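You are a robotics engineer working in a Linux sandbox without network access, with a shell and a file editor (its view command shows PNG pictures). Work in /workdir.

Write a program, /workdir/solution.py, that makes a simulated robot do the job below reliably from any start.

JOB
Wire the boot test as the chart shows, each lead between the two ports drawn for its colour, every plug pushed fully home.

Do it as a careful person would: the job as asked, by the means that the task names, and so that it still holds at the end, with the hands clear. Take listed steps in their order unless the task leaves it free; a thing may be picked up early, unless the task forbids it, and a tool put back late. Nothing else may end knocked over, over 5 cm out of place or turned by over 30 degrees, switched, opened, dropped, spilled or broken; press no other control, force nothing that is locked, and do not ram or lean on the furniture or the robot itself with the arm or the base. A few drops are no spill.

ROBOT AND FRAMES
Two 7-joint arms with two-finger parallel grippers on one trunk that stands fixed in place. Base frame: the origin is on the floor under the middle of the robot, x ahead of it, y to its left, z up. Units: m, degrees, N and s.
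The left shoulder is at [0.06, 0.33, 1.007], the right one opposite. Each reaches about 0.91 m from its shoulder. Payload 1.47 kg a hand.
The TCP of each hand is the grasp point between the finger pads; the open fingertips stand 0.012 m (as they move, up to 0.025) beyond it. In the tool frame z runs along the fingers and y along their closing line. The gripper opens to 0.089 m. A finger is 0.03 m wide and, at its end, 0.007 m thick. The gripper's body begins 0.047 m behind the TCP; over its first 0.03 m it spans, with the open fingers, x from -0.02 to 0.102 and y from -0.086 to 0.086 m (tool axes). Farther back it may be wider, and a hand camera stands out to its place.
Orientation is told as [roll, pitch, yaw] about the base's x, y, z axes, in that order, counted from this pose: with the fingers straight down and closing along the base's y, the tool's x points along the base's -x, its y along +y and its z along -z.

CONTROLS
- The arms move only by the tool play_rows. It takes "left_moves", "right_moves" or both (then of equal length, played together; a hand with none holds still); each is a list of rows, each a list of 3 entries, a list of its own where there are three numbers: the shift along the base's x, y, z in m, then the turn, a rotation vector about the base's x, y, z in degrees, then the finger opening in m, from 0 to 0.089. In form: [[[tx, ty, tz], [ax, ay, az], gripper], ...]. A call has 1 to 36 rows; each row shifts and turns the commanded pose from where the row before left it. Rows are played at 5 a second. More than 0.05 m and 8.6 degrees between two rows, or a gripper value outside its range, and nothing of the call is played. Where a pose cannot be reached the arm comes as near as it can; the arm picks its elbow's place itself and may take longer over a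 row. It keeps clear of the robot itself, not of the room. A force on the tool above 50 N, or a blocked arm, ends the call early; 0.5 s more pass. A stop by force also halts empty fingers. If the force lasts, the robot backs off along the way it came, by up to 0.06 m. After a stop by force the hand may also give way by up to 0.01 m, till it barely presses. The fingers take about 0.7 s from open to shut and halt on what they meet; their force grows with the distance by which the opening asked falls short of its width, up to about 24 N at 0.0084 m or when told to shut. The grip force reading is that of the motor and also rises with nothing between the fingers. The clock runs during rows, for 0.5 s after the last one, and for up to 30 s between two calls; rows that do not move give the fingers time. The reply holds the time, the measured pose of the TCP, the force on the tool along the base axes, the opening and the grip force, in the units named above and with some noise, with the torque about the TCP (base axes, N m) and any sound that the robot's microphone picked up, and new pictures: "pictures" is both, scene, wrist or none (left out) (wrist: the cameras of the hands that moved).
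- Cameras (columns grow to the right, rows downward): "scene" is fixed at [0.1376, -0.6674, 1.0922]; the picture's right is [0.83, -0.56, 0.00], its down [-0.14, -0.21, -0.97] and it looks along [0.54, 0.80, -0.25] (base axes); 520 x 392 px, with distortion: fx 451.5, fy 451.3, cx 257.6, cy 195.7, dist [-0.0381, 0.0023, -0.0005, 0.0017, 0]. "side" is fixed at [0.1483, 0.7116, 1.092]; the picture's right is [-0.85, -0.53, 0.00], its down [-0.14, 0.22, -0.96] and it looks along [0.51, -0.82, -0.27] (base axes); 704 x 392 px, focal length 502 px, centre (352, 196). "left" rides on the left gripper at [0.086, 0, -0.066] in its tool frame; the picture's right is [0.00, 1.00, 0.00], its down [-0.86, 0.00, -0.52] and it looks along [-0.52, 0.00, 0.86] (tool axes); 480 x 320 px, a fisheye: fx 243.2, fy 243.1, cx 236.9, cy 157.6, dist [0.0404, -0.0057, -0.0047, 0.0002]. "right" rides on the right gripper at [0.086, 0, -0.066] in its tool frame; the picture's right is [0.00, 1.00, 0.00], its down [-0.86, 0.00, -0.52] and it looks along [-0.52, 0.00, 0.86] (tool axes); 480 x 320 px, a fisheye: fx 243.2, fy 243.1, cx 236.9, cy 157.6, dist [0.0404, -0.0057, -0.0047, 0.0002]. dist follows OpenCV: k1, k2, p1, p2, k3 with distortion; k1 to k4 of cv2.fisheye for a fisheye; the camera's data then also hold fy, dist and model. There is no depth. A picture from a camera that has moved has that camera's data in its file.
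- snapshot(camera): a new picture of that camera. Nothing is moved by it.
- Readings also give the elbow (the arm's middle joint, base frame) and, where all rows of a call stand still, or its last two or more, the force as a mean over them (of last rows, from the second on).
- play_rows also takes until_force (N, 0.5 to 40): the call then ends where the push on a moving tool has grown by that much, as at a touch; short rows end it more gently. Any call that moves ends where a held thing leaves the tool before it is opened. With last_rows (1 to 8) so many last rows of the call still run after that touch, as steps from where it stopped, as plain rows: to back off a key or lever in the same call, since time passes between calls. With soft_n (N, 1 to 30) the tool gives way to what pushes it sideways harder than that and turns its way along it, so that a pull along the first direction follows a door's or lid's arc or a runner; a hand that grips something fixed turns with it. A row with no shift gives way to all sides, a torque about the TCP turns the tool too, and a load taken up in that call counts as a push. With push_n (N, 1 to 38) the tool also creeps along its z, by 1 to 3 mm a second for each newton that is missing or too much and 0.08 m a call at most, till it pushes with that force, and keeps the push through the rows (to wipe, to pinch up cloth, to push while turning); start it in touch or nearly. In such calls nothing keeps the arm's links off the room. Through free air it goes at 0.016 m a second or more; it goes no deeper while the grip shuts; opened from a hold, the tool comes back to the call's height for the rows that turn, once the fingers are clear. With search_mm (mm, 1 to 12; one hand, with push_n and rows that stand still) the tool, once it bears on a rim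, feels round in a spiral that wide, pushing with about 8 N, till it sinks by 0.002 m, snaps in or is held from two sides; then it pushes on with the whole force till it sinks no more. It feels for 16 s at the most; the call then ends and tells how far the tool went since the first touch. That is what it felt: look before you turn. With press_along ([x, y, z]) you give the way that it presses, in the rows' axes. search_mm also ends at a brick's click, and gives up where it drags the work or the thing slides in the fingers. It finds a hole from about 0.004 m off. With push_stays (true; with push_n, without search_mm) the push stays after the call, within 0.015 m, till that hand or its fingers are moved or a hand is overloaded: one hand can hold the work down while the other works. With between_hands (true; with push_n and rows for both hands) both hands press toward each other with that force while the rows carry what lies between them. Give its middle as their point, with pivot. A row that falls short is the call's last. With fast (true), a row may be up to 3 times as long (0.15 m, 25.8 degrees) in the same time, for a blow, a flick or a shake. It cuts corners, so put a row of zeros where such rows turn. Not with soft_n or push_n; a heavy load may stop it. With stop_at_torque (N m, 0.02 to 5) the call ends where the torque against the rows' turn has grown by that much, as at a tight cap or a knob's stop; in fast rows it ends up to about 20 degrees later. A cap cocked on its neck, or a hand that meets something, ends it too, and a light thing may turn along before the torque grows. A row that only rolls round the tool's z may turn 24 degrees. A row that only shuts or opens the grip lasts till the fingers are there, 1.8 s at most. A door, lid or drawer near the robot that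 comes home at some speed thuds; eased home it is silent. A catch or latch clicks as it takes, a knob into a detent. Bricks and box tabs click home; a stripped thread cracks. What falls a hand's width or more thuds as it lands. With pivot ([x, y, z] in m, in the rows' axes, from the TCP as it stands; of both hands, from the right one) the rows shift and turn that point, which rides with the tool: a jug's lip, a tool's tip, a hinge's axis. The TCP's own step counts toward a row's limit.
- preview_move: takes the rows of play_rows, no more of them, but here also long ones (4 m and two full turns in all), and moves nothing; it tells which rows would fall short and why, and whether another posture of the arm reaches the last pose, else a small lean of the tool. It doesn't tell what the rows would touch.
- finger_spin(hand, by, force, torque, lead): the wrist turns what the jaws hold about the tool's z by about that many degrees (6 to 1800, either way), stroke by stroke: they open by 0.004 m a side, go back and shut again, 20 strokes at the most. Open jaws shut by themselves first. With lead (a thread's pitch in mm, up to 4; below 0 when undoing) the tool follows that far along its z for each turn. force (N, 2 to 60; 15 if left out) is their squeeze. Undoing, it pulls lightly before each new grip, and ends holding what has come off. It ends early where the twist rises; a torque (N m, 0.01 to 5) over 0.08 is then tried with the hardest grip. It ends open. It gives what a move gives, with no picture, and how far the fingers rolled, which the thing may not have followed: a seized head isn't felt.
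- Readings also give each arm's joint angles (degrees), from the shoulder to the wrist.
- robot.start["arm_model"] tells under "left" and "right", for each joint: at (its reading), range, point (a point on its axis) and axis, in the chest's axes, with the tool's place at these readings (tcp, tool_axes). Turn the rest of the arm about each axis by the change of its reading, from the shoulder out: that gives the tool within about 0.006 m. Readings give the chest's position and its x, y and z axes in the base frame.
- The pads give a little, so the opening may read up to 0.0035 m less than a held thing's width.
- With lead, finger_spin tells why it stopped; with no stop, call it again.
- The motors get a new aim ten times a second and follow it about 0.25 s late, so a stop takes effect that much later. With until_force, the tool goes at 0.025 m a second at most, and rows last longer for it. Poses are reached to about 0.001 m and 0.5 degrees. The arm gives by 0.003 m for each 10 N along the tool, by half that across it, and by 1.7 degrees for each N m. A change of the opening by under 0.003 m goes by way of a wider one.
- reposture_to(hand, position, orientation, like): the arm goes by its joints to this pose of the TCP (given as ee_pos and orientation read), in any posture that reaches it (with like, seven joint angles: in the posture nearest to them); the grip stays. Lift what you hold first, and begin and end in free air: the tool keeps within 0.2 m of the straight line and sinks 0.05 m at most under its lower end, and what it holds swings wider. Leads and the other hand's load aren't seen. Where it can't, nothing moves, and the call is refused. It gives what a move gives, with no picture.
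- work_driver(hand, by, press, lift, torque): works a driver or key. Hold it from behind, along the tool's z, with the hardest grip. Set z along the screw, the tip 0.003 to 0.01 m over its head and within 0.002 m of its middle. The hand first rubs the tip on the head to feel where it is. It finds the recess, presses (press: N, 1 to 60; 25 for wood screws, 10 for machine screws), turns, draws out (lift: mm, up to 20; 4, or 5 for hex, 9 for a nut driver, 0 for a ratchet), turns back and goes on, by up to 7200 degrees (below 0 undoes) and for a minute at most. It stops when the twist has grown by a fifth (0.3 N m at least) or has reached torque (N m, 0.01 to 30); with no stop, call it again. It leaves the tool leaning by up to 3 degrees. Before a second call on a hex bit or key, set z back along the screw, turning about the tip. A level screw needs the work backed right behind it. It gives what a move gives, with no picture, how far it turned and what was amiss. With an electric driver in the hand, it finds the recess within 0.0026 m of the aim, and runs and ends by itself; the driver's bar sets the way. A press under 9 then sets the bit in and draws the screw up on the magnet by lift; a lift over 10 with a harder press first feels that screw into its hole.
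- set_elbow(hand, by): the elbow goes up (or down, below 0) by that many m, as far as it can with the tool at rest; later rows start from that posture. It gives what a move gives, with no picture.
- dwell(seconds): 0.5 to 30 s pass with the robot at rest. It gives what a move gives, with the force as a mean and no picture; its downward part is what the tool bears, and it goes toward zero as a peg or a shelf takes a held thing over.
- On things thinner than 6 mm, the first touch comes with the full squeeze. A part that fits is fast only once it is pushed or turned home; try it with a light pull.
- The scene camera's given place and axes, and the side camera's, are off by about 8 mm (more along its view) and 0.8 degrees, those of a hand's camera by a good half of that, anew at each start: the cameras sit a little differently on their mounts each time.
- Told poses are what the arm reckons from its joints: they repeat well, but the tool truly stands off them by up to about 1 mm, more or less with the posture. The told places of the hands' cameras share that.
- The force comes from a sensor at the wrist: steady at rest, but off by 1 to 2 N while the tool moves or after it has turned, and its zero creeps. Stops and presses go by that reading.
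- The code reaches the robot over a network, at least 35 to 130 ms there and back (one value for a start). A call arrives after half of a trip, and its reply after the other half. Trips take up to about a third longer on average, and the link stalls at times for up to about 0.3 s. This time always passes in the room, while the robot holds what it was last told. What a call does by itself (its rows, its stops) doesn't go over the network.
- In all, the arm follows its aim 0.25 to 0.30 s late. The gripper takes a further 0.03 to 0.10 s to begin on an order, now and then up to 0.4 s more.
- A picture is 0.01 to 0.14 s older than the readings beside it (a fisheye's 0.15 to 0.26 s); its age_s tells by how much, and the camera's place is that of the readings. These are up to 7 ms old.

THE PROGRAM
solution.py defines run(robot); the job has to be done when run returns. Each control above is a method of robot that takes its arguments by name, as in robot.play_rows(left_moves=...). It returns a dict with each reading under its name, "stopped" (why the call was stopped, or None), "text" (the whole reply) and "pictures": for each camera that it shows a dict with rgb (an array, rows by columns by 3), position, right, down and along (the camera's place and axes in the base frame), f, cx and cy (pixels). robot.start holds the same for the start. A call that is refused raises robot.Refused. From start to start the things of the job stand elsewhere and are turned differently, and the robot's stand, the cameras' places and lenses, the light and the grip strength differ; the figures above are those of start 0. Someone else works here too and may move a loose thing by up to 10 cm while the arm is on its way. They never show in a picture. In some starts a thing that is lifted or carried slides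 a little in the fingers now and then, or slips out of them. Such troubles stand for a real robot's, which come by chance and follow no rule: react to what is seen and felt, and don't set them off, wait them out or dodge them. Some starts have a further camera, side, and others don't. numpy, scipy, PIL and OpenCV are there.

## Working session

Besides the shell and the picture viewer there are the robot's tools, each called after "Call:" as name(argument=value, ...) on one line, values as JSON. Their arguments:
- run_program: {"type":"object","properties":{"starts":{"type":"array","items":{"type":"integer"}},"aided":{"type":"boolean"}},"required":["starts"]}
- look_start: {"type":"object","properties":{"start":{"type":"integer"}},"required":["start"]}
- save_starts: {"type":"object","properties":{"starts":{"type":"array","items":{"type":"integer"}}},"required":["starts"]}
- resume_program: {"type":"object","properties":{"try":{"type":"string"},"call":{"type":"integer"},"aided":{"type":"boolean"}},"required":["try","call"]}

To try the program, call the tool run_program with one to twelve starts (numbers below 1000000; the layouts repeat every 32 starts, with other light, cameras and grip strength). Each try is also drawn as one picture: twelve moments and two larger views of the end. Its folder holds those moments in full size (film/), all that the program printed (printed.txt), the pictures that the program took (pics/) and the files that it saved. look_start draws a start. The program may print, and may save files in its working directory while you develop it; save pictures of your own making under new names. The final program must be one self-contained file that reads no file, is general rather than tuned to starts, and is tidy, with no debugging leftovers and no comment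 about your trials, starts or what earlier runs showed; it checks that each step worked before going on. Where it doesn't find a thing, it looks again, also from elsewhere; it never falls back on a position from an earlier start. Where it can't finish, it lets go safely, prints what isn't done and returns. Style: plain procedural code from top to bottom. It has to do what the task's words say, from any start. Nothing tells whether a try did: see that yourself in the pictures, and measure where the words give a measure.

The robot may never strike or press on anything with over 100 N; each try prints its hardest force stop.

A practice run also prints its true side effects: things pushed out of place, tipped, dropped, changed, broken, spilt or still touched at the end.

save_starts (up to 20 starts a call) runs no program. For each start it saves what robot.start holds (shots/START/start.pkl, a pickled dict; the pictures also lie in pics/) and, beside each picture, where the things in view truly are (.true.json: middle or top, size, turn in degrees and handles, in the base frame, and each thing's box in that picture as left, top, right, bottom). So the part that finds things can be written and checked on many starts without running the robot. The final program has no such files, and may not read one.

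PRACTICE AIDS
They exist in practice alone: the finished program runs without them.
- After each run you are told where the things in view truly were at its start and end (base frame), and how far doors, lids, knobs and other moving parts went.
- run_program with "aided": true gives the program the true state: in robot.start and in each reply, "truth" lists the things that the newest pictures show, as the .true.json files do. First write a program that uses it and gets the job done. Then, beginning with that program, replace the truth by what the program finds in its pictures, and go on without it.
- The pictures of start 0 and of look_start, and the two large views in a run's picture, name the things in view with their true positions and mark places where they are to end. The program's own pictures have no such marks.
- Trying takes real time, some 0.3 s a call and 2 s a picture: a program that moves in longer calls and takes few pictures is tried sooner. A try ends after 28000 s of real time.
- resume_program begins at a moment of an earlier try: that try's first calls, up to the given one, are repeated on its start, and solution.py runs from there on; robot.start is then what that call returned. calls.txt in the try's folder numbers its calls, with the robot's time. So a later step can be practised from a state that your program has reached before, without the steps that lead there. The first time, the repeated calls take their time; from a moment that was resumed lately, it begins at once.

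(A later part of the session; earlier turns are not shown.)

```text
3 r [ 0.52  -0.298  0.99 ] [0.5196, -0.2978, 0.9905] [0.1, 4.7, 0.1] F [0.64, -0.31, -0.04] g 0.0888 0.0 j7 -143.2 {'time': 6.5}
4 l [0.55  0.022 0.84 ] [0.5497, 0.0224, 0.8397] [0.0, -29.7, -0.1] F [0.2, 1.16, -1.21] g 0.0888 0.0 j7 -104.2 {'time': 8.8}
4 r [ 0.55  -0.278  0.84 ] [0.5497, -0.2782, 0.8405] [-0.1, -29.9, 0.0] F [0.54, -0.05, 0.07] g 0.0888 0.1 j7 -107.7 {'time': 8.8}
5 l [ 0.58  -0.028  0.87 ] [0.5799, -0.0278, 0.8697] [0.0, -20.0, 0.0] F [0.03, 0.57, -0.74] g 0.0888 0.1 j7 -125.3 {'time': 10.5}
5 r [ 0.58  -0.228  0.87 ] [0.5796, -0.2274, 0.8703] [-0.1, -20.1, 0.1] F [0.36, 0.05, 0.16] g 0.0888 0.0 j7 -119.3 {'time': 10.5}
6 l [0.58  0.092 0.84 ] [0.5798, 0.0926, 0.8397] [-0.1, -5.2, 0.2] F [-0.15, 0.57, -0.59] g 0.0888 0.0 j7 -148.1 {'time': 12.6}
6 r [ 0.58  -0.348  0.84 ] [0.5799, -0.3475, 0.8405] [0.0, -5.0, 0.1] F [-0.03, -0.29, -0.15] g 0.0888 0.1 j7 -142.1 {'time': 12.6}
7 l [0.48  0.072 0.82 ] [0.4796, 0.0722, 0.8198] [0.0, 15.2, 0.0] F [-0.21, -0.5, 0.13] g 0.0888 0.1 j7 -151.3 {'time': 14.5}
7 r [ 0.48  -0.328  0.82 ] [0.4799, -0.3272, 0.8203] [0.0, 15.0, 0.2] F [-0.32, -0.21, -0.26] g 0.0888 0.1 j7 -142.7 {'time': 14.5}
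8 l [0.54  0.022 0.86 ] [0.54, 0.0223, 0.86] [-0.1, -10.2, 45.0] F [-0.81, 0.26, 0.07] g 0.0888 0.1 j7 -89.9 {'time': 17.2}
8 r [ 0.54  -0.278  0.86 ] [0.5399, -0.2783, 0.8598] [0.0, -9.9, -44.8] F [0.51, -0.58, -0.54] g 0.0888 0.1 j7 -87.9 {'time': 17.2}
9 l [0.52  0.072 0.84 ] [0.5198, 0.0722, 0.8388] [25.1, -0.2, 89.8] F [-1.71, -0.77, 0.2] g 0.0888 0.1 j7 -69.1 {'time': 19.9}
9 r [ 0.52  -0.328  0.84 ] [0.5202, -0.3276, 0.8396] [-24.9, 0.1, -89.9] F [0.17, -1.15, -0.95] g 0.0888 0.1 j7 -64.5 {'time': 19.9}
10 l [0.52  0.072 0.84 ] [0.5197, 0.0721, 0.8392] [0.1, -4.9, 89.8] F [-1.63, -0.46, 0.34] g 0.0296 0.0 j7 -57.4 {'time': 21.9}
10 r [ 0.52  -0.328  0.84 ] [0.5203, -0.3275, 0.8394] [0.1, -5.0, -90.1] F [0.46, -0.81, -0.85] g 0.0296 0.1 j7 -56.9 {'time': 21.9}
11 l [ 0.6   -0.008  0.81 ] [0.6003, -0.0082, 0.8093] [-0.1, -5.1, 0.0] F [0.13, 0.24, -0.63] g 0.0296 0.0 j7 -138.9 {'time': 25.6}
11 r [ 0.6   -0.248  0.81 ] [0.6002, -0.2473, 0.81] [0.0, -5.1, -0.1] F [0.41, -0.22, -0.11] g 0.0296 0.1 j7 -132.0 {'time': 25.6}

start 7: the program ran to its end; ended at 24 s after 11 calls; force stops 0; side effects: none; picture: runs/005_start7/film.png
truly, at the start (base frame, m): red lead middle [0.626, -0.048, 0.742]; red plug middle [0.592, 0.114, 0.746], turned 12.0 degrees; red plug middle [0.661, -0.21, 0.746], turned -168.0 degrees; yellow lead middle [0.575, -0.273, 0.742]; yellow plug middle [0.536, -0.112, 0.746], turned 13.0 degrees; yellow plug middle [0.614, -0.435, 0.746], turned -166.0 degrees; white lead middle [0.561, -0.195, 0.744]; white plug middle [0.565, -0.034, 0.744], turned 4.0 degrees; white plug middle [0.531, -0.354, 0.744], turned 165.0 degrees; black lead middle [0.546, -0.114, 0.744]; black plug middle [0.631, 0.117, 0.746], turned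 -14.0 degrees; black plug middle [0.51, -0.36, 0.746], turned 166.0 degrees; power supply middle [0.765, 0.095, 0.795], turned -90.0 degrees; current meter middle [0.765, -0.038, 0.788], turned -90.0 degrees; back rest middle [0.725, 0.325, 0.79], turned -90.0 degrees; board tester middle [0.765, -0.191, 0.782], turned -90.0 degrees
truly, at the end (base frame, m): red lead middle [0.626, -0.048, 0.742]; red plug middle [0.592, 0.114, 0.746], turned 12.0 degrees; red plug middle [0.661, -0.21, 0.746], turned -168.0 degrees; yellow lead middle [0.575, -0.273, 0.742]; yellow plug middle [0.536, -0.112, 0.746], turned 13.0 degrees; yellow plug middle [0.614, -0.435, 0.746], turned -166.0 degrees; white lead middle [0.561, -0.195, 0.744]; white plug middle [0.565, -0.034, 0.744], turned 4.0 degrees; white plug middle [0.531, -0.354, 0.744], turned 165.0 degrees; black lead middle [0.546, -0.114, 0.744]; black plug middle [0.631, 0.117, 0.746], turned -14.0 degrees; black plug middle [0.51, -0.36, 0.746], turned 166.0 degrees; current meter middle [0.765, -0.038, 0.788], turned -90.0 degrees; board tester middle [0.765, -0.191, 0.782], turned -90.0 degrees; boot logger middle [0.765, -0.331, 0.788], turned -90.0 degrees; power supply middle [0.765, 0.095, 0.795], turned -90.0 degrees
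, 0.13] g 0.0888 0.1 j7 -140.2 {'time': 4.0}
2 r [ 0.49  -0.298  0.99 ] [0.4898, -0.2981, 0.9895] [0.0, -10.1, -0.1] F [0.15, -0.18, -0.14] g 0.0888 0.1 j7 -147.8 {'time': 4.0}
3 l [0.57  0.042 0.99 ] [0.5705, 0.0418, 0.9903] [0.1, 5.0, -0.1] F [0.26, 0.05, 0.22] g 0.0888 0.0 j7 -149.2 {'time': 5.6}
3 r [ 0.57  -0.298  0.99 ] [0.5704, -0.2979, 0.9897] [-0.3, 5.0, 0.1] F [0.37, 0.18, 0.32] g 0.0888 0.1 j7 -156.4 {'time': 5.6}
4 l [0.6   0.022 0.84 ] [0.6004, 0.0222, 0.8401] [0.1, -29.8, -0.1] F [0.15, -0.16, -0.04] g 0.0888 0.1 j7 -112.1 {'time': 7.8}
4 r [ 0.6   -0.278  0.84 ] [0.6004, -0.278, 0.8401] [0.1, -29.8, -0.1] F [0.34, -0.13, -0.2] g 0.0888 0.0 j7 -115.4 {'time': 7.8}
5 l [ 0.63  -0.028  0.87 ] [0.6303, -0.0276, 0.8695] [0.0, -19.9, 0.0] F [0.24, -0.03, 0.05] g 0.0888 0.0 j7 -129.7 {'time': 9.4}
5 r [ 0.63  -0.228  0.87 ] [0.6306, -0.2276, 0.8694] [0.2, -19.9, -0.2] F [0.2, 0.13, 0.07] g 0.0888 0.0 j7 -132.3 {'time': 9.4}
6 l [0.63  0.092 0.84 ] [0.6302, 0.0922, 0.84] [-0.2, -5.1, -0.1] F [-0.09, -0.02, 0.0] g 0.0888 0.1 j7 -149.8 {'time': 11.4}
6 r [ 0.63  -0.348  0.84 ] [0.6302, -0.3473, 0.8393] [0.1, -5.1, 0.1] F [-0.06, -0.17, -0.1] g 0.0888 0.1 j7 -154.0 {'time': 11.4}
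7 l [0.53  0.072 0.82 ] [0.5306, 0.0723, 0.8202] [0.1, 14.9, 0.0] F [-0.32, -0.08, -0.03] g 0.0888 0.1 j7 -150.8 {'time': 13.2}
7 r [ 0.53  -0.328  0.82 ] [0.5305, -0.3275, 0.8201] [0.0, 15.2, 0.0] F [-0.34, 0.59, 0.07] g 0.0888 0.1 j7 -155.4 {'time': 13.2}
8 l [0.59  0.022 0.86 ] [0.5905, 0.0221, 0.8601] [0.1, -10.1, 44.7] F [0.06, -0.2, 0.29] g 0.0888 0.1 j7 -94.4 {'time': 15.8}
8 r [ 0.59  -0.278  0.86 ] [0.5907, -0.2774, 0.8594] [-0.1, -9.9, -44.9] F [-0.01, 0.52, -0.59] g 0.0888 0.1 j7 -100.3 {'time': 15.8}
9 l [0.57  0.072 0.84 ] [0.5703, 0.0714, 0.8397] [25.1, -0.1, 89.9] F [-0.26, -0.48, 0.33] g 0.0888 0.1 j7 -69.0 {'time': 18.4}
9 r [ 0.57  -0.328  0.84 ] [0.5704, -0.3278, 0.8399] [-24.8, -0.1, -90.0] F [-0.28, 1.03, -0.87] g 0.0888 0.1 j7 -74.2 {'time': 18.4}
10 l [0.57  0.072 0.84 ] [0.57, 0.0719, 0.8397] [0.2, -5.1, 90.0] F [0.1, -0.19, 0.15] g 0.0296 0.1 j7 -60.1 {'time': 20.4}
10 r [ 0.57  -0.328  0.84 ] [0.5705, -0.3276, 0.839] [0.0, -4.8, -89.8] F [0.2, 0.94, -1.08] g 0.0296 0.0 j7 -68.8 {'time': 20.4}
11 l [ 0.65  -0.008  0.81 ] [0.6507, -0.0076, 0.8096] [0.0, -5.0, 0.0] F [0.17, -0.11, 0.07] g 0.0296 0.0 j7 -142.1 {'time': 24.0}
11 r [ 0.65  -0.248  0.81 ] [0.6505, -0.2469, 0.8094] [-0.2, -4.9, 0.0] F [0.09, 0.13, -0.04] g 0.0296 0.1 j7 -143.2 {'time': 24.0}

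start 9: the program ran to its end; ended at 22 s after 11 calls; force stops 0; side effects: none; picture: runs/005_start9/film.png
truly, at the start (base frame, m): red lead middle [0.564, -0.057, 0.745]; red plug middle [0.535, 0.106, 0.746], turned 6.0 degrees; red plug middle [0.622, -0.213, 0.746], turned -156.0 degrees; yellow lead middle [0.582, -0.188, 0.743]; yellow plug middle [0.563, -0.024, 0.746], turned 2.0 degrees; yellow plug middle [0.611, -0.352, 0.746], turned -170.0 degrees; white lead middle [0.517, -0.248, 0.742]; white plug middle [0.483, -0.089, 0.744], turned 12.0 degrees; white plug middle [0.552, -0.407, 0.744], turned -168.0 degrees; black lead middle [0.55, -0.201, 0.742]; black plug middle [0.517, 0.042, 0.746], turned 10.0 degrees; black plug middle [0.604, -0.442, 0.746], turned -170.0 degrees; address label middle [0.68, -0.485, 0.815], turned -90.0 degrees; boot logger middle [0.707, -0.339, 0.788], turned -91.0 degrees; power supply middle [0.715, 0.095, 0.795], turned -90.0 degrees; brown mailer left inner wall middle [0.547, -0.577, 0.741], turned to -0.0 degrees (shut 90.0, open 0.0)
truly, at the end (base frame, m): red lead middle [0.564, -0.057, 0.745]; red plug middle [0.535, 0.106, 0.746], turned 6.0 degrees; red plug middle [0.622, -0.213, 0.746], turned -156.0 degrees; yellow lead middle [0.582, -0.188, 0.743]; yellow plug middle [0.563, -0.024, 0.746], turned 2.0 degrees; yellow plug middle [0.611, -0.352, 0.746], turned -170.0 degrees; white lead middle [0.517, -0.248, 0.742]; white plug middle [0.483, -0.089, 0.744], turned 12.0 degrees; white plug middle [0.552, -0.407, 0.744], turned -168.0 degrees; black lead middle [0.55, -0.201, 0.742]; black plug middle [0.517, 0.042, 0.746], turned 10.0 degrees; black plug middle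 [0.604, -0.442, 0.746], turned -170.0 degrees; current meter middle [0.715, -0.038, 0.788], turned -90.0 degrees; board tester middle [0.715, -0.191, 0.782], turned -90.0 degrees; boot logger middle [0.707, -0.339, 0.788], turned -91.0 degrees; power supply middle [0.715, 0.095, 0.795], turned -90.0 degrees
truly, parts that move: brown mailer left inner wall turns from 90 (shut) to 0 (open) degrees: -0 at the start, -0 to -0 on the way, -0 at the end
] F [0.3, -0.33, 0.25] g 0.0887 0.1 j7 -137.2 {'time': 4.3}
2 r [ 0.44  -0.298  0.99 ] [0.44, -0.2978, 0.9893] [-0.2, -9.9, 0.1] F [0.0, -0.18, -0.09] g 0.0887 0.0 j7 155.2 {'time': 4.3}
3 l [0.52  0.042 0.99 ] [0.5196, 0.0421, 0.9898] [0.0, 5.0, 0.2] F [0.14, -0.25, -0.09] g 0.0887 0.1 j7 -148.6 {'time': 6.1}
3 r [ 0.52  -0.298  0.99 ] [0.5199, -0.2982, 0.9901] [0.0, 5.0, 0.1] F [0.31, 0.25, 0.11] g 0.0887 0.1 j7 165.5 {'time': 6.1}
4 l [0.55  0.022 0.84 ] [0.5499, 0.0222, 0.8397] [-0.1, -30.0, 0.0] F [0.68, 0.5, -0.06] g 0.0887 0.1 j7 -104.2 {'time': 8.3}
4 r [ 0.55  -0.278  0.84 ] [0.5499, -0.2781, 0.8395] [0.1, -30.0, -0.3] F [-0.17, -0.22, 0.22] g 0.0887 0.1 j7 130.7 {'time': 8.3}
5 l [ 0.58  -0.028  0.87 ] [0.5802, -0.0276, 0.8702] [0.0, -20.0, -0.1] F [0.47, 0.28, 0.26] g 0.0887 0.1 j7 -126.0 {'time': 10.0}
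5 r [ 0.58  -0.228  0.87 ] [0.5801, -0.2278, 0.8698] [0.0, -19.9, 0.2] F [-0.16, 0.49, 0.07] g 0.0887 0.0 j7 157.6 {'time': 10.0}
6 l [0.58  0.092 0.84 ] [0.5797, 0.0916, 0.8405] [0.1, -4.9, -0.1] F [-0.02, 0.51, -0.03] g 0.0887 0.0 j7 -148.9 {'time': 12.0}
6 r [ 0.58  -0.348  0.84 ] [0.5796, -0.3482, 0.8395] [-0.1, -4.9, 0.0] F [-0.09, 0.18, -0.14] g 0.0887 0.0 j7 147.4 {'time': 12.0}
7 l [0.48  0.072 0.82 ] [0.48, 0.072, 0.8206] [0.0, 14.8, 0.0] F [-0.68, -0.24, -0.39] g 0.0887 0.1 j7 -151.4 {'time': 13.8}
7 r [ 0.48  -0.328  0.82 ] [0.4804, -0.3281, 0.82] [0.2, 15.1, 0.1] F [-0.54, 0.14, -0.06] g 0.0887 0.2 j7 154.1 {'time': 13.8}
8 l [0.54  0.022 0.86 ] [0.5404, 0.0217, 0.86] [-0.2, -9.9, 45.1] F [-0.3, -0.9, -0.1] g 0.0887 0.0 j7 -90.4 {'time': 16.0}
8 r [ 0.54  -0.278  0.86 ] [0.5308, -0.2859, 0.8534] [-1.3, -6.1, -37.6] F [-0.1, -0.3, -0.2] g 0.0887 0.0 j7 175.3 {'time': 16.0}
9 l [0.52  0.072 0.84 ] [0.5375, 0.0292, 0.8574] [3.1, -7.2, 51.2] F [-0.8, -1.4, -0.4] g 0.0887 0.1 j7 -87.9 {'time': 17.0}
9 r [ 0.52  -0.328  0.84 ] [0.5303, -0.2867, 0.8529] [-1.4, -5.7, -37.9] F [0.2, -0.1, -0.4] g 0.0887 0.0 j7 175.1 {'time': 17.0}
10 l [0.52  0.072 0.84 ] [0.5373, 0.0294, 0.8573] [-5.3, -16.8, 52.3] F [-0.5, -1.2, -0.4] g 0.0304 0.1 j7 -75.5 {'time': 18.6}
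10 r [ 0.52  -0.328  0.84 ] [0.5298, -0.2853, 0.8512] [1.2, -11.4, -37.7] F [-0.3, 0.2, -0.1] g 0.0296 0.0 j7 175.5 {'time': 18.6}
11 l [ 0.6   -0.008  0.81 ] [0.6178, -0.051, 0.827] [-5.2, -17.0, -37.7] F [0.86, 1.41, -0.12] g 0.0304 0.1 j7 -174.8 {'time': 22.2}
11 r [ 0.6   -0.248  0.81 ] [0.6098, -0.2041, 0.8207] [1.2, -11.6, 52.4] F [0.16, 0.59, 0.22] g 0.0296 0.0 j7 93.1 {'time': 22.2}

start 12: the program ran to its end; ended at 25 s after 11 calls; force stops 0; side effects: none; picture: runs/005_start12/film.png
truly, at the start (base frame, m): red lead middle [0.644, 0.052, 0.743]; red plug middle [0.633, 0.217, 0.746], turned 1.0 degrees; red plug middle [0.673, -0.111, 0.75], turned -165.0 degrees; yellow lead middle [0.672, -0.102, 0.742]; yellow plug middle [0.675, 0.064, 0.746], turned -1.0 degrees; yellow plug middle [0.668, -0.268, 0.746], turned 179.0 degrees; white lead middle [0.626, -0.04, 0.742]; white plug middle [0.607, 0.122, 0.744], turned 8.0 degrees; white plug middle [0.649, -0.2, 0.744], turned -169.0 degrees; black lead middle [0.574, -0.056, 0.742]; black plug middle [0.584, 0.189, 0.746], turned -2.0 degrees; black plug middle [0.564, -0.302, 0.746], turned 178.0 degrees; address label middle [0.73, -0.385, 0.815], turned -90.0 degrees; boot logger middle [0.765, -0.231, 0.788], turned -90.0 degrees; board tester middle [0.765, -0.091, 0.782], turned -90.0 degrees
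truly, at the end (base frame, m): red lead middle [0.644, 0.052, 0.743]; red plug middle [0.633, 0.217, 0.746], turned 1.0 degrees; red plug middle [0.673, -0.111, 0.75], turned -165.0 degrees; yellow lead middle [0.672, -0.102, 0.742]; yellow plug middle [0.675, 0.064, 0.746], turned -1.0 degrees; yellow plug middle [0.668, -0.268, 0.746], turned 179.0 degrees; white lead middle [0.626, -0.04, 0.742]; white plug middle [0.607, 0.122, 0.744], turned 8.0 degrees; white plug middle [0.649, -0.2, 0.744], turned -169.0 degrees; black lead middle [0.574, -0.056, 0.742]; black plug middle [0.584, 0.189, 0.746], turned -2.0 degrees; black plug middle [0.564, -0.302, 0.746], turned 178.0 degrees; current meter middle [0.765, 0.062, 0.788], turned -90.0 degrees; board tester middle [0.765, -0.091, 0.782], turned -90.0 degrees; boot logger middle [0.765, -0.231, 0.788], turned -90.0 degrees; power supply middle [0.765, 0.195, 0.795], turned -90.0 degrees
 -0.05, 0.11] g 0.0888 0.1 j7 -149.3 {'time': 3.8}
2 r [ 0.49  -0.198  0.99 ] [0.4903, -0.1983, 0.9896] [0.1, -9.9, -0.2] F [0.42, 0.06, -0.09] g 0.0888 0.0 j7 -128.6 {'time': 3.8}
3 l [0.57  0.142 0.99 ] [0.5699, 0.1426, 0.9899] [-0.2, 5.0, 0.0] F [0.01, 0.06, 0.41] g 0.0888 0.0 j7 -166.4 {'time': 5.4}
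3 r [ 0.57  -0.198  0.99 ] [0.5706, -0.1981, 0.9899] [0.1, 5.0, 0.0] F [0.47, -0.19, -0.08] g 0.0888 0.1 j7 -140.4 {'time': 5.4}
4 l [0.6   0.122 0.84 ] [0.5996, 0.1227, 0.8405] [-0.1, -30.0, 0.0] F [0.91, 0.03, 0.16] g 0.0888 0.0 j7 -145.6 {'time': 7.7}
4 r [ 0.6   -0.178  0.84 ] [0.6006, -0.1788, 0.8397] [0.1, -30.0, 0.0] F [0.22, 0.31, -0.34] g 0.0888 0.1 j7 -101.1 {'time': 7.7}
5 l [0.63  0.072 0.87 ] [0.6295, 0.0723, 0.8702] [0.0, -20.1, -0.1] F [0.33, 0.1, -0.17] g 0.0888 0.0 j7 -152.3 {'time': 9.4}
5 r [ 0.63  -0.128  0.87 ] [0.6306, -0.1279, 0.8704] [0.1, -20.1, 0.0] F [0.06, 0.04, -0.02] g 0.0888 0.1 j7 -117.4 {'time': 9.4}
6 l [0.63  0.192 0.84 ] [0.6295, 0.192, 0.8406] [-0.1, -5.2, 0.0] F [0.16, 0.25, 0.17] g 0.0888 0.1 j7 -172.7 {'time': 11.5}
6 r [ 0.63  -0.248  0.84 ] [0.6305, -0.2479, 0.8398] [0.1, -4.8, 0.2] F [-0.03, -0.16, -0.11] g 0.0888 0.0 j7 -138.8 {'time': 11.5}
7 l [0.53  0.172 0.82 ] [0.5293, 0.1725, 0.8204] [-0.2, 15.0, -0.1] F [-0.56, 0.2, 0.13] g 0.0888 0.1 j7 -171.0 {'time': 13.4}
7 r [ 0.53  -0.228  0.82 ] [0.5305, -0.228, 0.8203] [0.0, 15.2, 0.2] F [-0.37, 0.09, -0.06] g 0.0888 0.0 j7 -139.4 {'time': 13.4}
8 l [0.59  0.122 0.86 ] [0.5904, 0.1222, 0.8601] [-0.2, -9.9, 45.1] F [-0.12, 0.36, -0.35] g 0.0888 0.0 j7 -112.7 {'time': 16.1}
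8 r [ 0.59  -0.178  0.86 ] [0.5906, -0.178, 0.8602] [0.3, -10.0, -45.1] F [0.0, -0.03, 0.15] g 0.0888 0.1 j7 -84.6 {'time': 16.1}
9 l [0.57  0.172 0.84 ] [0.5696, 0.1721, 0.8399] [24.8, -0.1, 90.1] F [-1.14, 0.21, -0.75] g 0.0888 0.0 j7 -87.4 {'time': 18.7}
9 r [ 0.57  -0.228  0.84 ] [0.5702, -0.2278, 0.8398] [-25.0, 0.1, -89.9] F [-0.1, 0.14, 0.03] g 0.0888 0.1 j7 -61.5 {'time': 18.7}
10 l [0.57  0.172 0.84 ] [0.5702, 0.1726, 0.8392] [-0.1, -5.0, 90.2] F [-0.44, 0.15, -0.51] g 0.0296 0.0 j7 -79.9 {'time': 20.8}
10 r [ 0.57  -0.228  0.84 ] [0.5707, -0.2279, 0.8396] [-0.2, -5.0, -89.9] F [-0.11, 0.18, -0.09] g 0.0296 0.0 j7 -52.3 {'time': 20.8}
11 l [0.65  0.092 0.81 ] [0.6496, 0.0919, 0.8097] [-0.1, -5.0, 0.1] F [0.17, 0.04, 0.17] g 0.0296 0.0 j7 -161.8 {'time': 24.5}
11 r [ 0.65  -0.148  0.81 ] [0.6511, -0.1477, 0.8096] [0.2, -4.9, -0.1] F [0.15, 0.24, -0.02] g 0.0296 0.1 j7 -131.7 {'time': 24.5}

start 13: the program ran to its end; ended at 24 s after 11 calls; force stops 0; side effects: none; picture: runs/005_start13/film.png
truly, at the start (base frame, m): red lead middle [0.512, 0.116, 0.744]; red plug middle [0.517, 0.282, 0.746], turned 1.0 degrees; red plug middle [0.469, -0.042, 0.746], turned 154.0 degrees; yellow lead middle [0.543, -0.009, 0.742]; yellow plug middle [0.574, 0.154, 0.746], turned -11.0 degrees; yellow plug middle [0.511, -0.172, 0.746], turned 168.0 degrees; white lead middle [0.492, -0.098, 0.742]; white plug middle [0.489, 0.065, 0.744], turned 0.0 degrees; white plug middle [0.496, -0.261, 0.744], turned -179.0 degrees; black lead middle [0.465, -0.019, 0.743]; black plug middle [0.533, 0.216, 0.746], turned -12.0 degrees; black plug middle [0.423, -0.263, 0.746], turned 167.0 degrees; boot logger middle [0.658, -0.198, 0.788], turned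 -100.0 degrees; address label middle [0.63, -0.335, 0.815], turned -90.0 degrees; power supply middle [0.665, 0.245, 0.795], turned -90.0 degrees; board tester middle [0.665, -0.041, 0.782], turned -90.0 degrees
truly, at the end (base frame, m): red lead middle [0.512, 0.116, 0.744]; red plug middle [0.517, 0.282, 0.746], turned 1.0 degrees; red plug middle [0.469, -0.042, 0.746], turned 154.0 degrees; yellow lead middle [0.543, -0.009, 0.742]; yellow plug middle [0.574, 0.154, 0.746], turned -11.0 degrees; yellow plug middle [0.511, -0.172, 0.746], turned 168.0 degrees; white lead middle [0.492, -0.098, 0.742]; white plug middle [0.489, 0.065, 0.744], turned 0.0 degrees; white plug middle [0.496, -0.261, 0.744], turned -179.0 degrees; black lead middle [0.465, -0.019, 0.743]; black plug middle [0.533, 0.216, 0.746], turned -12.0 degrees; black plug middle [0.423, -0.263, 0.746], turned 167.0 degrees; current meter middle [0.665, 0.112, 0.788], turned -90.0 degrees; board tester middle [0.665, -0.041, 0.782], turned -90.0 degrees; boot logger middle [0.658, -0.198, 0.788], turned -100.0 degrees; power supply middle [0.665, 0.245, 0.795], turned -90.0 degrees
0.23, -0.13] g 0.0889 0.1 j7 -146.9 {'time': 3.3}
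2 r [ 0.39  -0.148  0.99 ] [0.3904, -0.148, 0.9899] [0.0, -10.1, -0.1] F [-0.25, 0.21, 0.13] g 0.0889 0.0 j7 -125.9 {'time': 3.3}
3 l [0.47  0.192 0.99 ] [0.4699, 0.1921, 0.9897] [0.1, 5.1, 0.0] F [0.13, -0.18, 0.09] g 0.0889 0.1 j7 -161.4 {'time': 5.0}
3 r [ 0.47  -0.148  0.99 ] [0.4699, -0.147, 0.9901] [-0.2, 5.0, -0.1] F [0.29, 0.08, 0.2] g 0.0889 0.0 j7 -155.6 {'time': 5.0}
4 l [0.5   0.172 0.84 ] [0.5003, 0.1718, 0.8397] [0.0, -29.9, 0.3] F [-0.24, -0.23, -0.1] g 0.0889 0.1 j7 -99.9 {'time': 7.3}
4 r [ 0.5   -0.128  0.84 ] [0.5003, -0.1274, 0.8399] [0.0, -30.0, -0.2] F [0.35, -0.08, 0.27] g 0.0889 0.1 j7 -114.6 {'time': 7.3}
5 l [0.53  0.122 0.87 ] [0.5297, 0.1218, 0.8702] [0.2, -20.1, 0.1] F [0.04, -0.15, -0.01] g 0.0889 0.1 j7 -137.1 {'time': 9.1}
5 r [ 0.53  -0.078  0.87 ] [0.5303, -0.0775, 0.8696] [-0.1, -20.1, -0.2] F [0.23, -0.1, 0.12] g 0.0889 0.0 j7 -141.7 {'time': 9.1}
6 l [0.53  0.242 0.84 ] [0.5294, 0.2422, 0.84] [-0.2, -5.1, 0.0] F [0.16, 0.12, -0.32] g 0.0889 0.0 j7 -169.4 {'time': 11.1}
6 r [ 0.53  -0.198  0.84 ] [0.5297, -0.1978, 0.8396] [-0.2, -5.2, 0.1] F [0.06, -0.23, -0.01] g 0.0889 0.0 j7 -169.9 {'time': 11.1}
7 l [0.43  0.222 0.82 ] [0.4302, 0.2218, 0.8204] [0.1, 15.1, 0.1] F [-0.3, -0.19, -0.32] g 0.0889 0.0 j7 -169.0 {'time': 13.0}
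7 r [ 0.43  -0.178  0.82 ] [0.4302, -0.1771, 0.8201] [0.0, 15.1, 0.1] F [-0.46, -0.27, -0.03] g 0.0889 0.1 j7 -169.8 {'time': 13.0}
8 l [0.49  0.172 0.86 ] [0.49, 0.1719, 0.8597] [-0.1, -9.8, 45.1] F [-0.1, 0.16, -0.15] g 0.0889 0.0 j7 -101.3 {'time': 15.6}
8 r [ 0.49  -0.128  0.86 ] [0.4904, -0.128, 0.8594] [0.1, -10.2, -45.0] F [0.24, -0.01, 0.27] g 0.0889 0.0 j7 -102.4 {'time': 15.6}
9 l [0.47  0.222 0.84 ] [0.4702, 0.2219, 0.8396] [24.9, 0.0, 89.8] F [-0.32, 0.32, -0.2] g 0.0889 0.1 j7 -82.4 {'time': 18.3}
9 r [ 0.47  -0.178  0.84 ] [0.4704, -0.1777, 0.8396] [-25.0, 0.0, -89.7] F [0.12, -0.13, -0.01] g 0.0889 0.0 j7 -88.6 {'time': 18.3}
10 l [0.47  0.222 0.84 ] [0.4697, 0.2218, 0.8393] [-0.1, -4.8, 90.0] F [-0.31, 0.43, -0.14] g 0.0296 0.1 j7 -68.7 {'time': 20.3}
10 r [ 0.47  -0.178  0.84 ] [0.4702, -0.1779, 0.8395] [-0.3, -4.9, -90.2] F [0.63, -0.03, 0.12] g 0.0296 0.2 j7 -69.7 {'time': 20.3}
11 l [0.55  0.142 0.81 ] [0.5507, 0.1414, 0.8092] [0.1, -4.8, 0.3] F [0.31, -0.27, 0.01] g 0.0296 0.0 j7 -153.8 {'time': 24.0}
11 r [ 0.55  -0.098  0.81 ] [0.551, -0.0971, 0.8094] [-0.2, -4.8, 0.2] F [-0.07, -0.26, 0.16] g 0.0296 0.1 j7 -161.7 {'time': 24.0}

start 18: the program ran to its end; ended at 24 s after 11 calls; force stops 0; side effects: none; picture: runs/005_start18/film.png
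truly, at the start (base frame, m): red lead middle [0.656, -0.08, 0.742]; red plug middle [0.668, 0.086, 0.746], turned -4.0 degrees; red plug middle [0.643, -0.245, 0.746], turned 176.0 degrees; yellow lead middle [0.577, -0.261, 0.742]; yellow plug middle [0.592, -0.096, 0.746], turned -2.0 degrees; yellow plug middle [0.56, -0.426, 0.746], turned 175.0 degrees; white lead middle [0.581, -0.068, 0.749]; white plug middle [0.56, 0.092, 0.744], turned 12.0 degrees; white plug middle [0.562, -0.226, 0.745], turned 164.0 degrees; black lead middle [0.564, -0.109, 0.742]; black plug middle [0.603, 0.132, 0.746], turned -8.0 degrees; black plug middle [0.527, -0.351, 0.746], turned 171.0 degrees; power supply middle [0.765, 0.095, 0.795], turned -90.0 degrees; back rest middle [0.725, 0.325, 0.79], turned -90.0 degrees; current meter middle [0.765, -0.038, 0.788], turned -90.0 degrees
truly, at the end (base frame, m): red lead middle [0.656, -0.08, 0.742]; red plug middle [0.668, 0.086, 0.746], turned -4.0 degrees; red plug middle [0.643, -0.245, 0.746], turned 176.0 degrees; yellow lead middle [0.577, -0.261, 0.742]; yellow plug middle [0.592, -0.096, 0.746], turned -2.0 degrees; yellow plug middle [0.56, -0.426, 0.746], turned 175.0 degrees; white lead middle [0.581, -0.068, 0.749]; white plug middle [0.56, 0.092, 0.744], turned 12.0 degrees; white plug middle [0.562, -0.226, 0.745], turned 164.0 degrees; black lead middle [0.564, -0.109, 0.742]; black plug middle [0.603, 0.132, 0.746], turned -8.0 degrees; black plug middle [0.527, -0.351, 0.746], turned 171.0 degrees; current meter middle [0.765, -0.038, 0.788], turned -90.0 degrees; board tester middle [0.765, -0.191, 0.782], turned -90.0 degrees; boot logger middle [0.765, -0.331, 0.788], turned -90.0 degrees; power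 supply middle [0.765, 0.095, 0.795], turned -90.0 degrees
32, 0.12] g 0.0889 0.0 j7 -140.7 {'time': 3.9}
2 r [ 0.49  -0.298  0.99 ] [0.4899, -0.2976, 0.99] [-0.1, -10.2, 0.1] F [0.33, -0.6, 0.25] g 0.0889 0.2 j7 -147.4 {'time': 3.9}
3 l [0.57  0.042 0.99 ] [0.5698, 0.0423, 0.99] [-0.2, 5.0, -0.2] F [0.09, -0.01, 0.23] g 0.0889 0.1 j7 -152.3 {'time': 5.5}
3 r [ 0.57  -0.298  0.99 ] [0.5701, -0.2973, 0.99] [-0.1, 5.0, 0.1] F [0.09, -0.42, -0.11] g 0.0889 0.0 j7 -155.7 {'time': 5.5}
4 l [0.6   0.022 0.84 ] [0.5999, 0.0219, 0.8404] [0.0, -30.0, -0.2] F [0.42, -0.09, 0.15] g 0.0889 0.1 j7 -118.2 {'time': 7.8}
4 r [ 0.6   -0.278  0.84 ] [0.6001, -0.2774, 0.8402] [-0.3, -30.0, 0.1] F [0.49, -0.25, -0.26] g 0.0889 0.0 j7 -114.1 {'time': 7.8}
5 l [ 0.63  -0.028  0.87 ] [0.6301, -0.0276, 0.8701] [0.0, -20.2, 0.0] F [0.17, 0.05, 0.08] g 0.0889 0.2 j7 -134.0 {'time': 9.4}
5 r [ 0.63  -0.228  0.87 ] [0.6301, -0.2275, 0.8696] [-0.3, -20.1, 0.0] F [0.09, -0.08, -0.03] g 0.0889 0.1 j7 -131.9 {'time': 9.4}
6 l [0.63  0.092 0.84 ] [0.6299, 0.0918, 0.8401] [0.0, -5.2, -0.1] F [-0.01, 0.14, 0.18] g 0.0889 0.1 j7 -154.3 {'time': 11.5}
6 r [ 0.63  -0.348  0.84 ] [0.6299, -0.3476, 0.8402] [0.0, -5.0, 0.1] F [-0.07, -0.27, 0.0] g 0.0889 0.0 j7 -153.8 {'time': 11.5}
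7 l [0.53  0.072 0.82 ] [0.5305, 0.0719, 0.8202] [0.0, 15.0, 0.0] F [-0.38, -0.05, 0.09] g 0.0889 0.0 j7 -155.1 {'time': 13.3}
7 r [ 0.53  -0.328  0.82 ] [0.5305, -0.3277, 0.8198] [0.0, 15.0, -0.1] F [-0.62, 0.23, -0.15] g 0.0889 0.1 j7 -154.8 {'time': 13.3}
8 l [0.59  0.022 0.86 ] [0.5906, 0.0223, 0.8599] [-0.1, -10.2, 44.8] F [0.31, 0.04, -0.11] g 0.0889 0.1 j7 -97.5 {'time': 16.0}
8 r [ 0.59  -0.278  0.86 ] [0.59, -0.2779, 0.8598] [0.0, -10.1, -44.8] F [0.57, -0.37, 0.24] g 0.0889 0.0 j7 -99.8 {'time': 16.0}
9 l [0.57  0.072 0.84 ] [0.5701, 0.0717, 0.8395] [24.9, -0.1, 90.0] F [0.06, 0.05, -0.52] g 0.0889 0.0 j7 -72.1 {'time': 18.6}
9 r [ 0.57  -0.328  0.84 ] [0.5702, -0.3278, 0.84] [-24.8, -0.1, -90.0] F [0.08, -0.09, -0.1] g 0.0889 0.0 j7 -73.8 {'time': 18.6}
10 l [0.57  0.072 0.84 ] [0.5697, 0.0722, 0.8396] [0.1, -5.0, 90.1] F [0.58, 0.1, -0.41] g 0.0302 0.0 j7 -63.9 {'time': 20.7}
10 r [ 0.57  -0.328  0.84 ] [0.57, -0.3275, 0.8397] [-0.2, -4.9, -90.1] F [0.84, -0.27, 0.34] g 0.0302 0.0 j7 -67.7 {'time': 20.7}
11 l [ 0.65  -0.008  0.81 ] [0.6508, -0.0082, 0.8099] [0.1, -5.2, 0.0] F [0.09, -0.17, 0.04] g 0.0302 0.1 j7 -145.4 {'time': 24.3}
11 r [ 0.65  -0.248  0.81 ] [0.6509, -0.2474, 0.8091] [-0.1, -5.2, 0.2] F [-0.02, 0.05, -0.01] g 0.0302 0.2 j7 -143.0 {'time': 24.3}

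start 19: the program ran to its end; ended at 25 s after 11 calls; force stops 0; side effects: none; picture: runs/005_start19/film.png
truly, at the start (base frame, m): red lead middle [0.548, 0.04, 0.746]; red plug middle [0.52, 0.199, 0.746], turned -4.0 degrees; red plug middle [0.616, -0.11, 0.746], turned -157.0 degrees; yellow lead middle [0.569, -0.054, 0.747]; yellow plug middle [0.598, 0.103, 0.746], turned -23.0 degrees; yellow plug middle [0.613, -0.209, 0.746], turned -154.0 degrees; white lead middle [0.541, -0.117, 0.742]; white plug middle [0.525, 0.044, 0.744], turned 6.0 degrees; white plug middle [0.557, -0.279, 0.744], turned -174.0 degrees; black lead middle [0.49, -0.11, 0.742]; black plug middle [0.481, 0.135, 0.746], turned 2.0 degrees; black plug middle [0.498, -0.356, 0.746], turned -178.0 degrees; power supply middle [0.708, 0.203, 0.795], turned -89.0 degrees; current meter middle [0.715, 0.062, 0.788], turned -90.0 degrees; address label middle [0.68, -0.385, 0.815], turned -90.0 degrees; boot logger middle [0.715, -0.231, 0.788], turned -90.0 degrees
truly, at the end (base frame, m): red lead middle [0.548, 0.04, 0.746]; red plug middle [0.52, 0.199, 0.746], turned -4.0 degrees; red plug middle [0.616, -0.11, 0.746], turned -157.0 degrees; yellow lead middle [0.569, -0.054, 0.747]; yellow plug middle [0.598, 0.103, 0.746], turned -23.0 degrees; yellow plug middle [0.613, -0.209, 0.746], turned -154.0 degrees; white lead middle [0.541, -0.117, 0.742]; white plug middle [0.525, 0.044, 0.744], turned 6.0 degrees; white plug middle [0.557, -0.279, 0.744], turned -174.0 degrees; black lead middle [0.49, -0.11, 0.742]; black plug middle [0.481, 0.135, 0.746], turned 2.0 degrees; black plug middle [0.498, -0.356, 0.746], turned -178.0 degrees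; current meter middle [0.715, 0.062, 0.788], turned -90.0 degrees; board tester middle [0.715, -0.091, 0.782], turned -90.0 degrees; boot logger middle [0.715, -0.231, 0.788], turned -90.0 degrees; power supply middle [0.708, 0.203, 0.795], turned -89.0 degrees
-0.06] g 0.0887 0.0 j7 -145.7 {'time': 3.5}
2 r [ 0.44  -0.198  0.99 ] [0.4396, -0.198, 0.9895] [0.1, -9.9, 0.2] F [-0.28, -0.39, -0.27] g 0.0887 0.0 j7 -133.8 {'time': 3.5}
3 l [0.52  0.142 0.99 ] [0.5196, 0.1412, 0.9894] [0.0, 5.1, 0.0] F [-0.01, -0.32, -0.03] g 0.0887 0.1 j7 -160.9 {'time': 5.7}
3 r [ 0.52  -0.198  0.99 ] [0.52, -0.1981, 0.99] [0.1, 5.2, -0.1] F [-0.29, -0.21, 0.04] g 0.0887 0.0 j7 -154.5 {'time': 5.7}
4 l [0.55  0.122 0.84 ] [0.5496, 0.122, 0.8396] [0.1, -29.7, 0.0] F [0.11, -0.33, -0.17] g 0.0887 0.0 j7 -115.4 {'time': 8.0}
4 r [ 0.55  -0.178  0.84 ] [0.5502, -0.1786, 0.8401] [0.1, -29.7, 0.1] F [-0.41, 0.12, -0.41] g 0.0887 0.1 j7 -101.2 {'time': 8.0}
5 l [0.58  0.072 0.87 ] [0.5796, 0.0718, 0.8696] [0.0, -19.9, 0.1] F [-0.3, -0.32, -0.19] g 0.0887 0.0 j7 -139.2 {'time': 9.7}
5 r [ 0.58  -0.128  0.87 ] [0.5804, -0.1282, 0.8698] [0.2, -19.9, 0.0] F [-0.59, 0.0, -0.22] g 0.0887 0.1 j7 -123.5 {'time': 9.7}
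6 l [0.58  0.192 0.84 ] [0.579, 0.1918, 0.8395] [0.1, -5.2, 0.0] F [0.09, -0.04, -0.16] g 0.0887 0.1 j7 -165.6 {'time': 11.7}
6 r [ 0.58  -0.248  0.84 ] [0.5802, -0.2478, 0.8401] [-0.1, -4.8, 0.0] F [-0.56, -0.44, -0.01] g 0.0887 0.1 j7 -146.8 {'time': 11.7}
7 l [0.48  0.172 0.82 ] [0.4797, 0.1721, 0.8201] [-0.1, 14.9, 0.1] F [-0.2, -0.46, -0.02] g 0.0887 0.1 j7 -166.0 {'time': 13.6}
7 r [ 0.48  -0.228  0.82 ] [0.4802, -0.2282, 0.8199] [0.0, 14.8, -0.1] F [-0.76, 0.11, 0.03] g 0.0887 0.1 j7 -149.0 {'time': 13.6}
8 l [0.54  0.122 0.86 ] [0.5399, 0.1218, 0.8592] [-0.1, -9.9, 44.9] F [0.53, -0.5, 0.07] g 0.0887 0.1 j7 -102.2 {'time': 16.2}
8 r [ 0.54  -0.178  0.86 ] [0.5401, -0.1788, 0.8596] [-0.1, -10.0, -44.7] F [-0.26, -0.17, -0.22] g 0.0887 0.0 j7 -91.6 {'time': 16.2}
9 l [0.52  0.172 0.84 ] [0.5199, 0.1716, 0.8398] [24.9, -0.1, 89.8] F [1.11, -0.82, 0.2] g 0.0887 0.0 j7 -82.0 {'time': 18.9}
9 r [ 0.52  -0.228  0.84 ] [0.5201, -0.228, 0.8393] [-25.1, -0.2, -89.8] F [-0.44, 0.09, -0.24] g 0.0887 0.1 j7 -65.3 {'time': 18.9}
10 l [0.52  0.172 0.84 ] [0.5197, 0.1716, 0.8394] [0.1, -4.8, 89.8] F [1.18, -0.96, 0.43] g 0.0296 0.1 j7 -69.9 {'time': 21.0}
10 r [ 0.52  -0.228  0.84 ] [0.5196, -0.2283, 0.8399] [-0.2, -5.0, -89.8] F [-0.02, 0.36, -0.56] g 0.0296 0.1 j7 -59.1 {'time': 21.0}
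11 l [0.6   0.092 0.81 ] [0.6005, 0.0915, 0.8091] [-0.2, -5.0, 0.0] F [0.23, -0.15, -0.29] g 0.0296 0.0 j7 -153.7 {'time': 24.6}
11 r [ 0.6   -0.148  0.81 ] [0.6003, -0.1477, 0.8099] [0.2, -5.1, 0.0] F [-0.28, 0.07, 0.17] g 0.0296 0.2 j7 -131.6 {'time': 24.6}

start 23: the program ran to its end; ended at 24 s after 11 calls; force stops 0; side effects: none; picture: runs/005_start23/film.png
truly, at the start (base frame, m): red lead middle [0.609, 0.183, 0.742]; red plug middle [0.601, 0.349, 0.746], turned 3.0 degrees; red plug middle [0.619, 0.017, 0.746], turned -177.0 degrees; yellow lead middle [0.595, 0.018, 0.743]; yellow plug middle [0.632, 0.18, 0.746], turned -17.0 degrees; yellow plug middle [0.568, -0.146, 0.746], turned 171.0 degrees; white lead middle [0.524, -0.066, 0.742]; white plug middle [0.528, 0.096, 0.744], turned -2.0 degrees; white plug middle [0.519, -0.229, 0.744], turned 178.0 degrees; black lead middle [0.513, 0.065, 0.742]; black plug middle [0.564, 0.305, 0.746], turned -12.0 degrees; black plug middle [0.463, -0.176, 0.746], turned 168.0 degrees; current meter middle [0.715, 0.162, 0.788], turned -90.0 degrees; power supply middle [0.713, 0.307, 0.795], turned -87.0 degrees; address label middle [0.68, -0.285, 0.815], turned -90.0 degrees; boot logger middle [0.715, -0.131, 0.788], turned -90.0 degrees
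truly, at the end (base frame, m): red lead middle [0.609, 0.183, 0.742]; red plug middle [0.601, 0.349, 0.746], turned 3.0 degrees; red plug middle [0.619, 0.017, 0.746], turned -177.0 degrees; yellow lead middle [0.595, 0.018, 0.743]; yellow plug middle [0.632, 0.18, 0.746], turned -17.0 degrees; yellow plug middle [0.568, -0.146, 0.746], turned 171.0 degrees; white lead middle [0.524, -0.066, 0.742]; white plug middle [0.528, 0.096, 0.744], turned -2.0 degrees; white plug middle [0.519, -0.229, 0.744], turned 178.0 degrees; black lead middle [0.513, 0.065, 0.742]; black plug middle [0.564, 0.305, 0.746], turned -12.0 degrees; black plug middle [0.463, -0.176, 0.746], turned 168.0 degrees; current meter middle [0.715, 0.162, 0.788], turned -90.0 degrees; board tester middle [0.715, 0.009, 0.782], turned -90.0 degrees; boot logger middle [0.715, -0.131, 0.788], turned -90.0 degrees; power supply middle [0.713, 0.307, 0.795], turned -87.0 degrees
truly, parts that move: brown mailer left inner wall turns from 90 (shut) to 0 (open) degrees: -0 at the start, -0 to -0 on the way, -0 at the end
.1] F [-0.28, 0.63, -0.09] g 0.0889 0.1 j7 -135.4 {'time': 3.5}
2 r [ 0.44  -0.098  0.99 ] [0.4398, -0.0974, 0.9898] [-0.1, -10.1, 0.1] F [0.01, 0.49, 0.11] g 0.0889 0.1 j7 -138.8 {'time': 3.5}
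3 l [0.52  0.242 0.99 ] [0.52, 0.2422, 0.9904] [0.2, 4.7, 0.1] F [0.33, 0.49, 0.03] g 0.0889 0.0 j7 -150.0 {'time': 5.1}
3 r [ 0.52  -0.098  0.99 ] [0.5202, -0.0979, 0.9899] [-0.1, 4.8, 0.0] F [0.05, 0.11, 0.2] g 0.0889 0.0 j7 -158.7 {'time': 5.1}
4 l [0.55  0.222 0.84 ] [0.5501, 0.2226, 0.8399] [0.0, -30.1, 0.1] F [-0.15, 0.11, -0.41] g 0.0889 0.0 j7 -102.5 {'time': 7.4}
4 r [ 0.55  -0.078  0.84 ] [0.5497, -0.0778, 0.8397] [-0.3, -30.0, 0.2] F [-0.39, 0.22, 0.39] g 0.0889 0.1 j7 -123.1 {'time': 7.4}
5 l [0.58  0.172 0.87 ] [0.58, 0.1724, 0.87] [-0.1, -20.2, 0.2] F [-0.23, 0.27, -0.19] g 0.0889 0.0 j7 -124.6 {'time': 9.0}
5 r [ 0.58  -0.028  0.87 ] [0.5799, -0.0277, 0.8702] [0.0, -20.1, 0.0] F [-0.28, 0.24, 0.34] g 0.0889 0.0 j7 -140.4 {'time': 9.0}
6 l [0.58  0.292 0.84 ] [0.5797, 0.2926, 0.8397] [-0.2, -5.2, -0.1] F [-0.22, 0.46, 0.06] g 0.0889 0.2 j7 -148.4 {'time': 11.1}
6 r [ 0.58  -0.148  0.84 ] [0.58, -0.1482, 0.84] [0.0, -5.1, 0.1] F [-0.23, -0.23, -0.08] g 0.0889 0.1 j7 -163.8 {'time': 11.1}
7 l [0.48  0.272 0.82 ] [0.4793, 0.2719, 0.8205] [-0.1, 14.9, -0.2] F [-0.69, 0.15, 0.12] g 0.0889 0.1 j7 -150.2 {'time': 12.9}
7 r [ 0.48  -0.128  0.82 ] [0.4793, -0.1275, 0.8199] [0.2, 14.8, 0.1] F [-0.33, 0.12, -0.17] g 0.0889 0.0 j7 -164.8 {'time': 12.9}
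8 l [0.54  0.222 0.86 ] [0.5404, 0.2223, 0.8599] [-0.1, -9.8, 44.9] F [-0.35, 0.25, -0.29] g 0.0889 0.0 j7 -95.0 {'time': 15.6}
8 r [ 0.54  -0.078  0.86 ] [0.5401, -0.078, 0.8601] [-0.1, -10.1, -44.7] F [0.18, 0.24, 0.83] g 0.0889 0.1 j7 -102.3 {'time': 15.6}
9 l [0.52  0.272 0.84 ] [0.52, 0.2718, 0.8399] [24.8, -0.1, 89.7] F [-0.57, 0.3, 0.05] g 0.0889 0.0 j7 -68.9 {'time': 18.2}
9 r [ 0.52  -0.128  0.84 ] [0.5201, -0.1276, 0.8396] [-24.9, 0.2, -89.6] F [0.54, 0.38, 1.47] g 0.0889 0.0 j7 -82.1 {'time': 18.2}
10 l [0.52  0.272 0.84 ] [0.5191, 0.2721, 0.8392] [0.0, -5.0, 89.9] F [-0.51, 0.07, -0.07] g 0.0296 0.0 j7 -64.5 {'time': 20.2}
10 r [ 0.52  -0.128  0.84 ] [0.52, -0.1278, 0.8396] [-0.3, -5.1, -90.1] F [0.49, 0.52, 1.2] g 0.0296 0.1 j7 -69.4 {'time': 20.2}
11 l [0.6   0.192 0.81 ] [0.6004, 0.1919, 0.8097] [-0.1, -5.0, 0.0] F [-0.21, 0.14, 0.09] g 0.0296 0.0 j7 -134.9 {'time': 23.9}
11 r [ 0.6   -0.048  0.81 ] [0.6004, -0.0472, 0.8093] [-0.1, -4.8, -0.2] F [0.1, 0.25, 0.03] g 0.0296 0.0 j7 -154.0 {'time': 23.9}

start 28: the program ran to its end; ended at 24 s after 11 calls; force stops 0; side effects: none; picture: runs/005_start28/film.png
truly, at the start (base frame, m): red lead middle [0.565, 0.099, 0.742]; red plug middle [0.572, 0.265, 0.746], turned -2.0 degrees; red plug middle [0.559, -0.067, 0.746], turned 178.0 degrees; yellow lead middle [0.499, 0.062, 0.744]; yellow plug middle [0.479, 0.227, 0.746], turned 5.0 degrees; yellow plug middle [0.513, -0.103, 0.746], turned -178.0 degrees; white lead middle [0.45, -0.054, 0.744]; white plug middle [0.446, 0.108, 0.744], turned 2.0 degrees; white plug middle [0.467, -0.215, 0.745], turned -170.0 degrees; black lead middle [0.468, -0.067, 0.742]; black plug middle [0.524, 0.159, 0.746], turned -4.0 degrees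; black plug middle [0.43, -0.305, 0.746], turned 171.0 degrees; power supply middle [0.665, 0.245, 0.795], turned -90.0 degrees; current meter middle [0.665, 0.112, 0.788], turned -90.0 degrees; board tester middle [0.665, -0.041, 0.782], turned -90.0 degrees; back rest middle [0.625, 0.475, 0.79], turned -90.0 degrees
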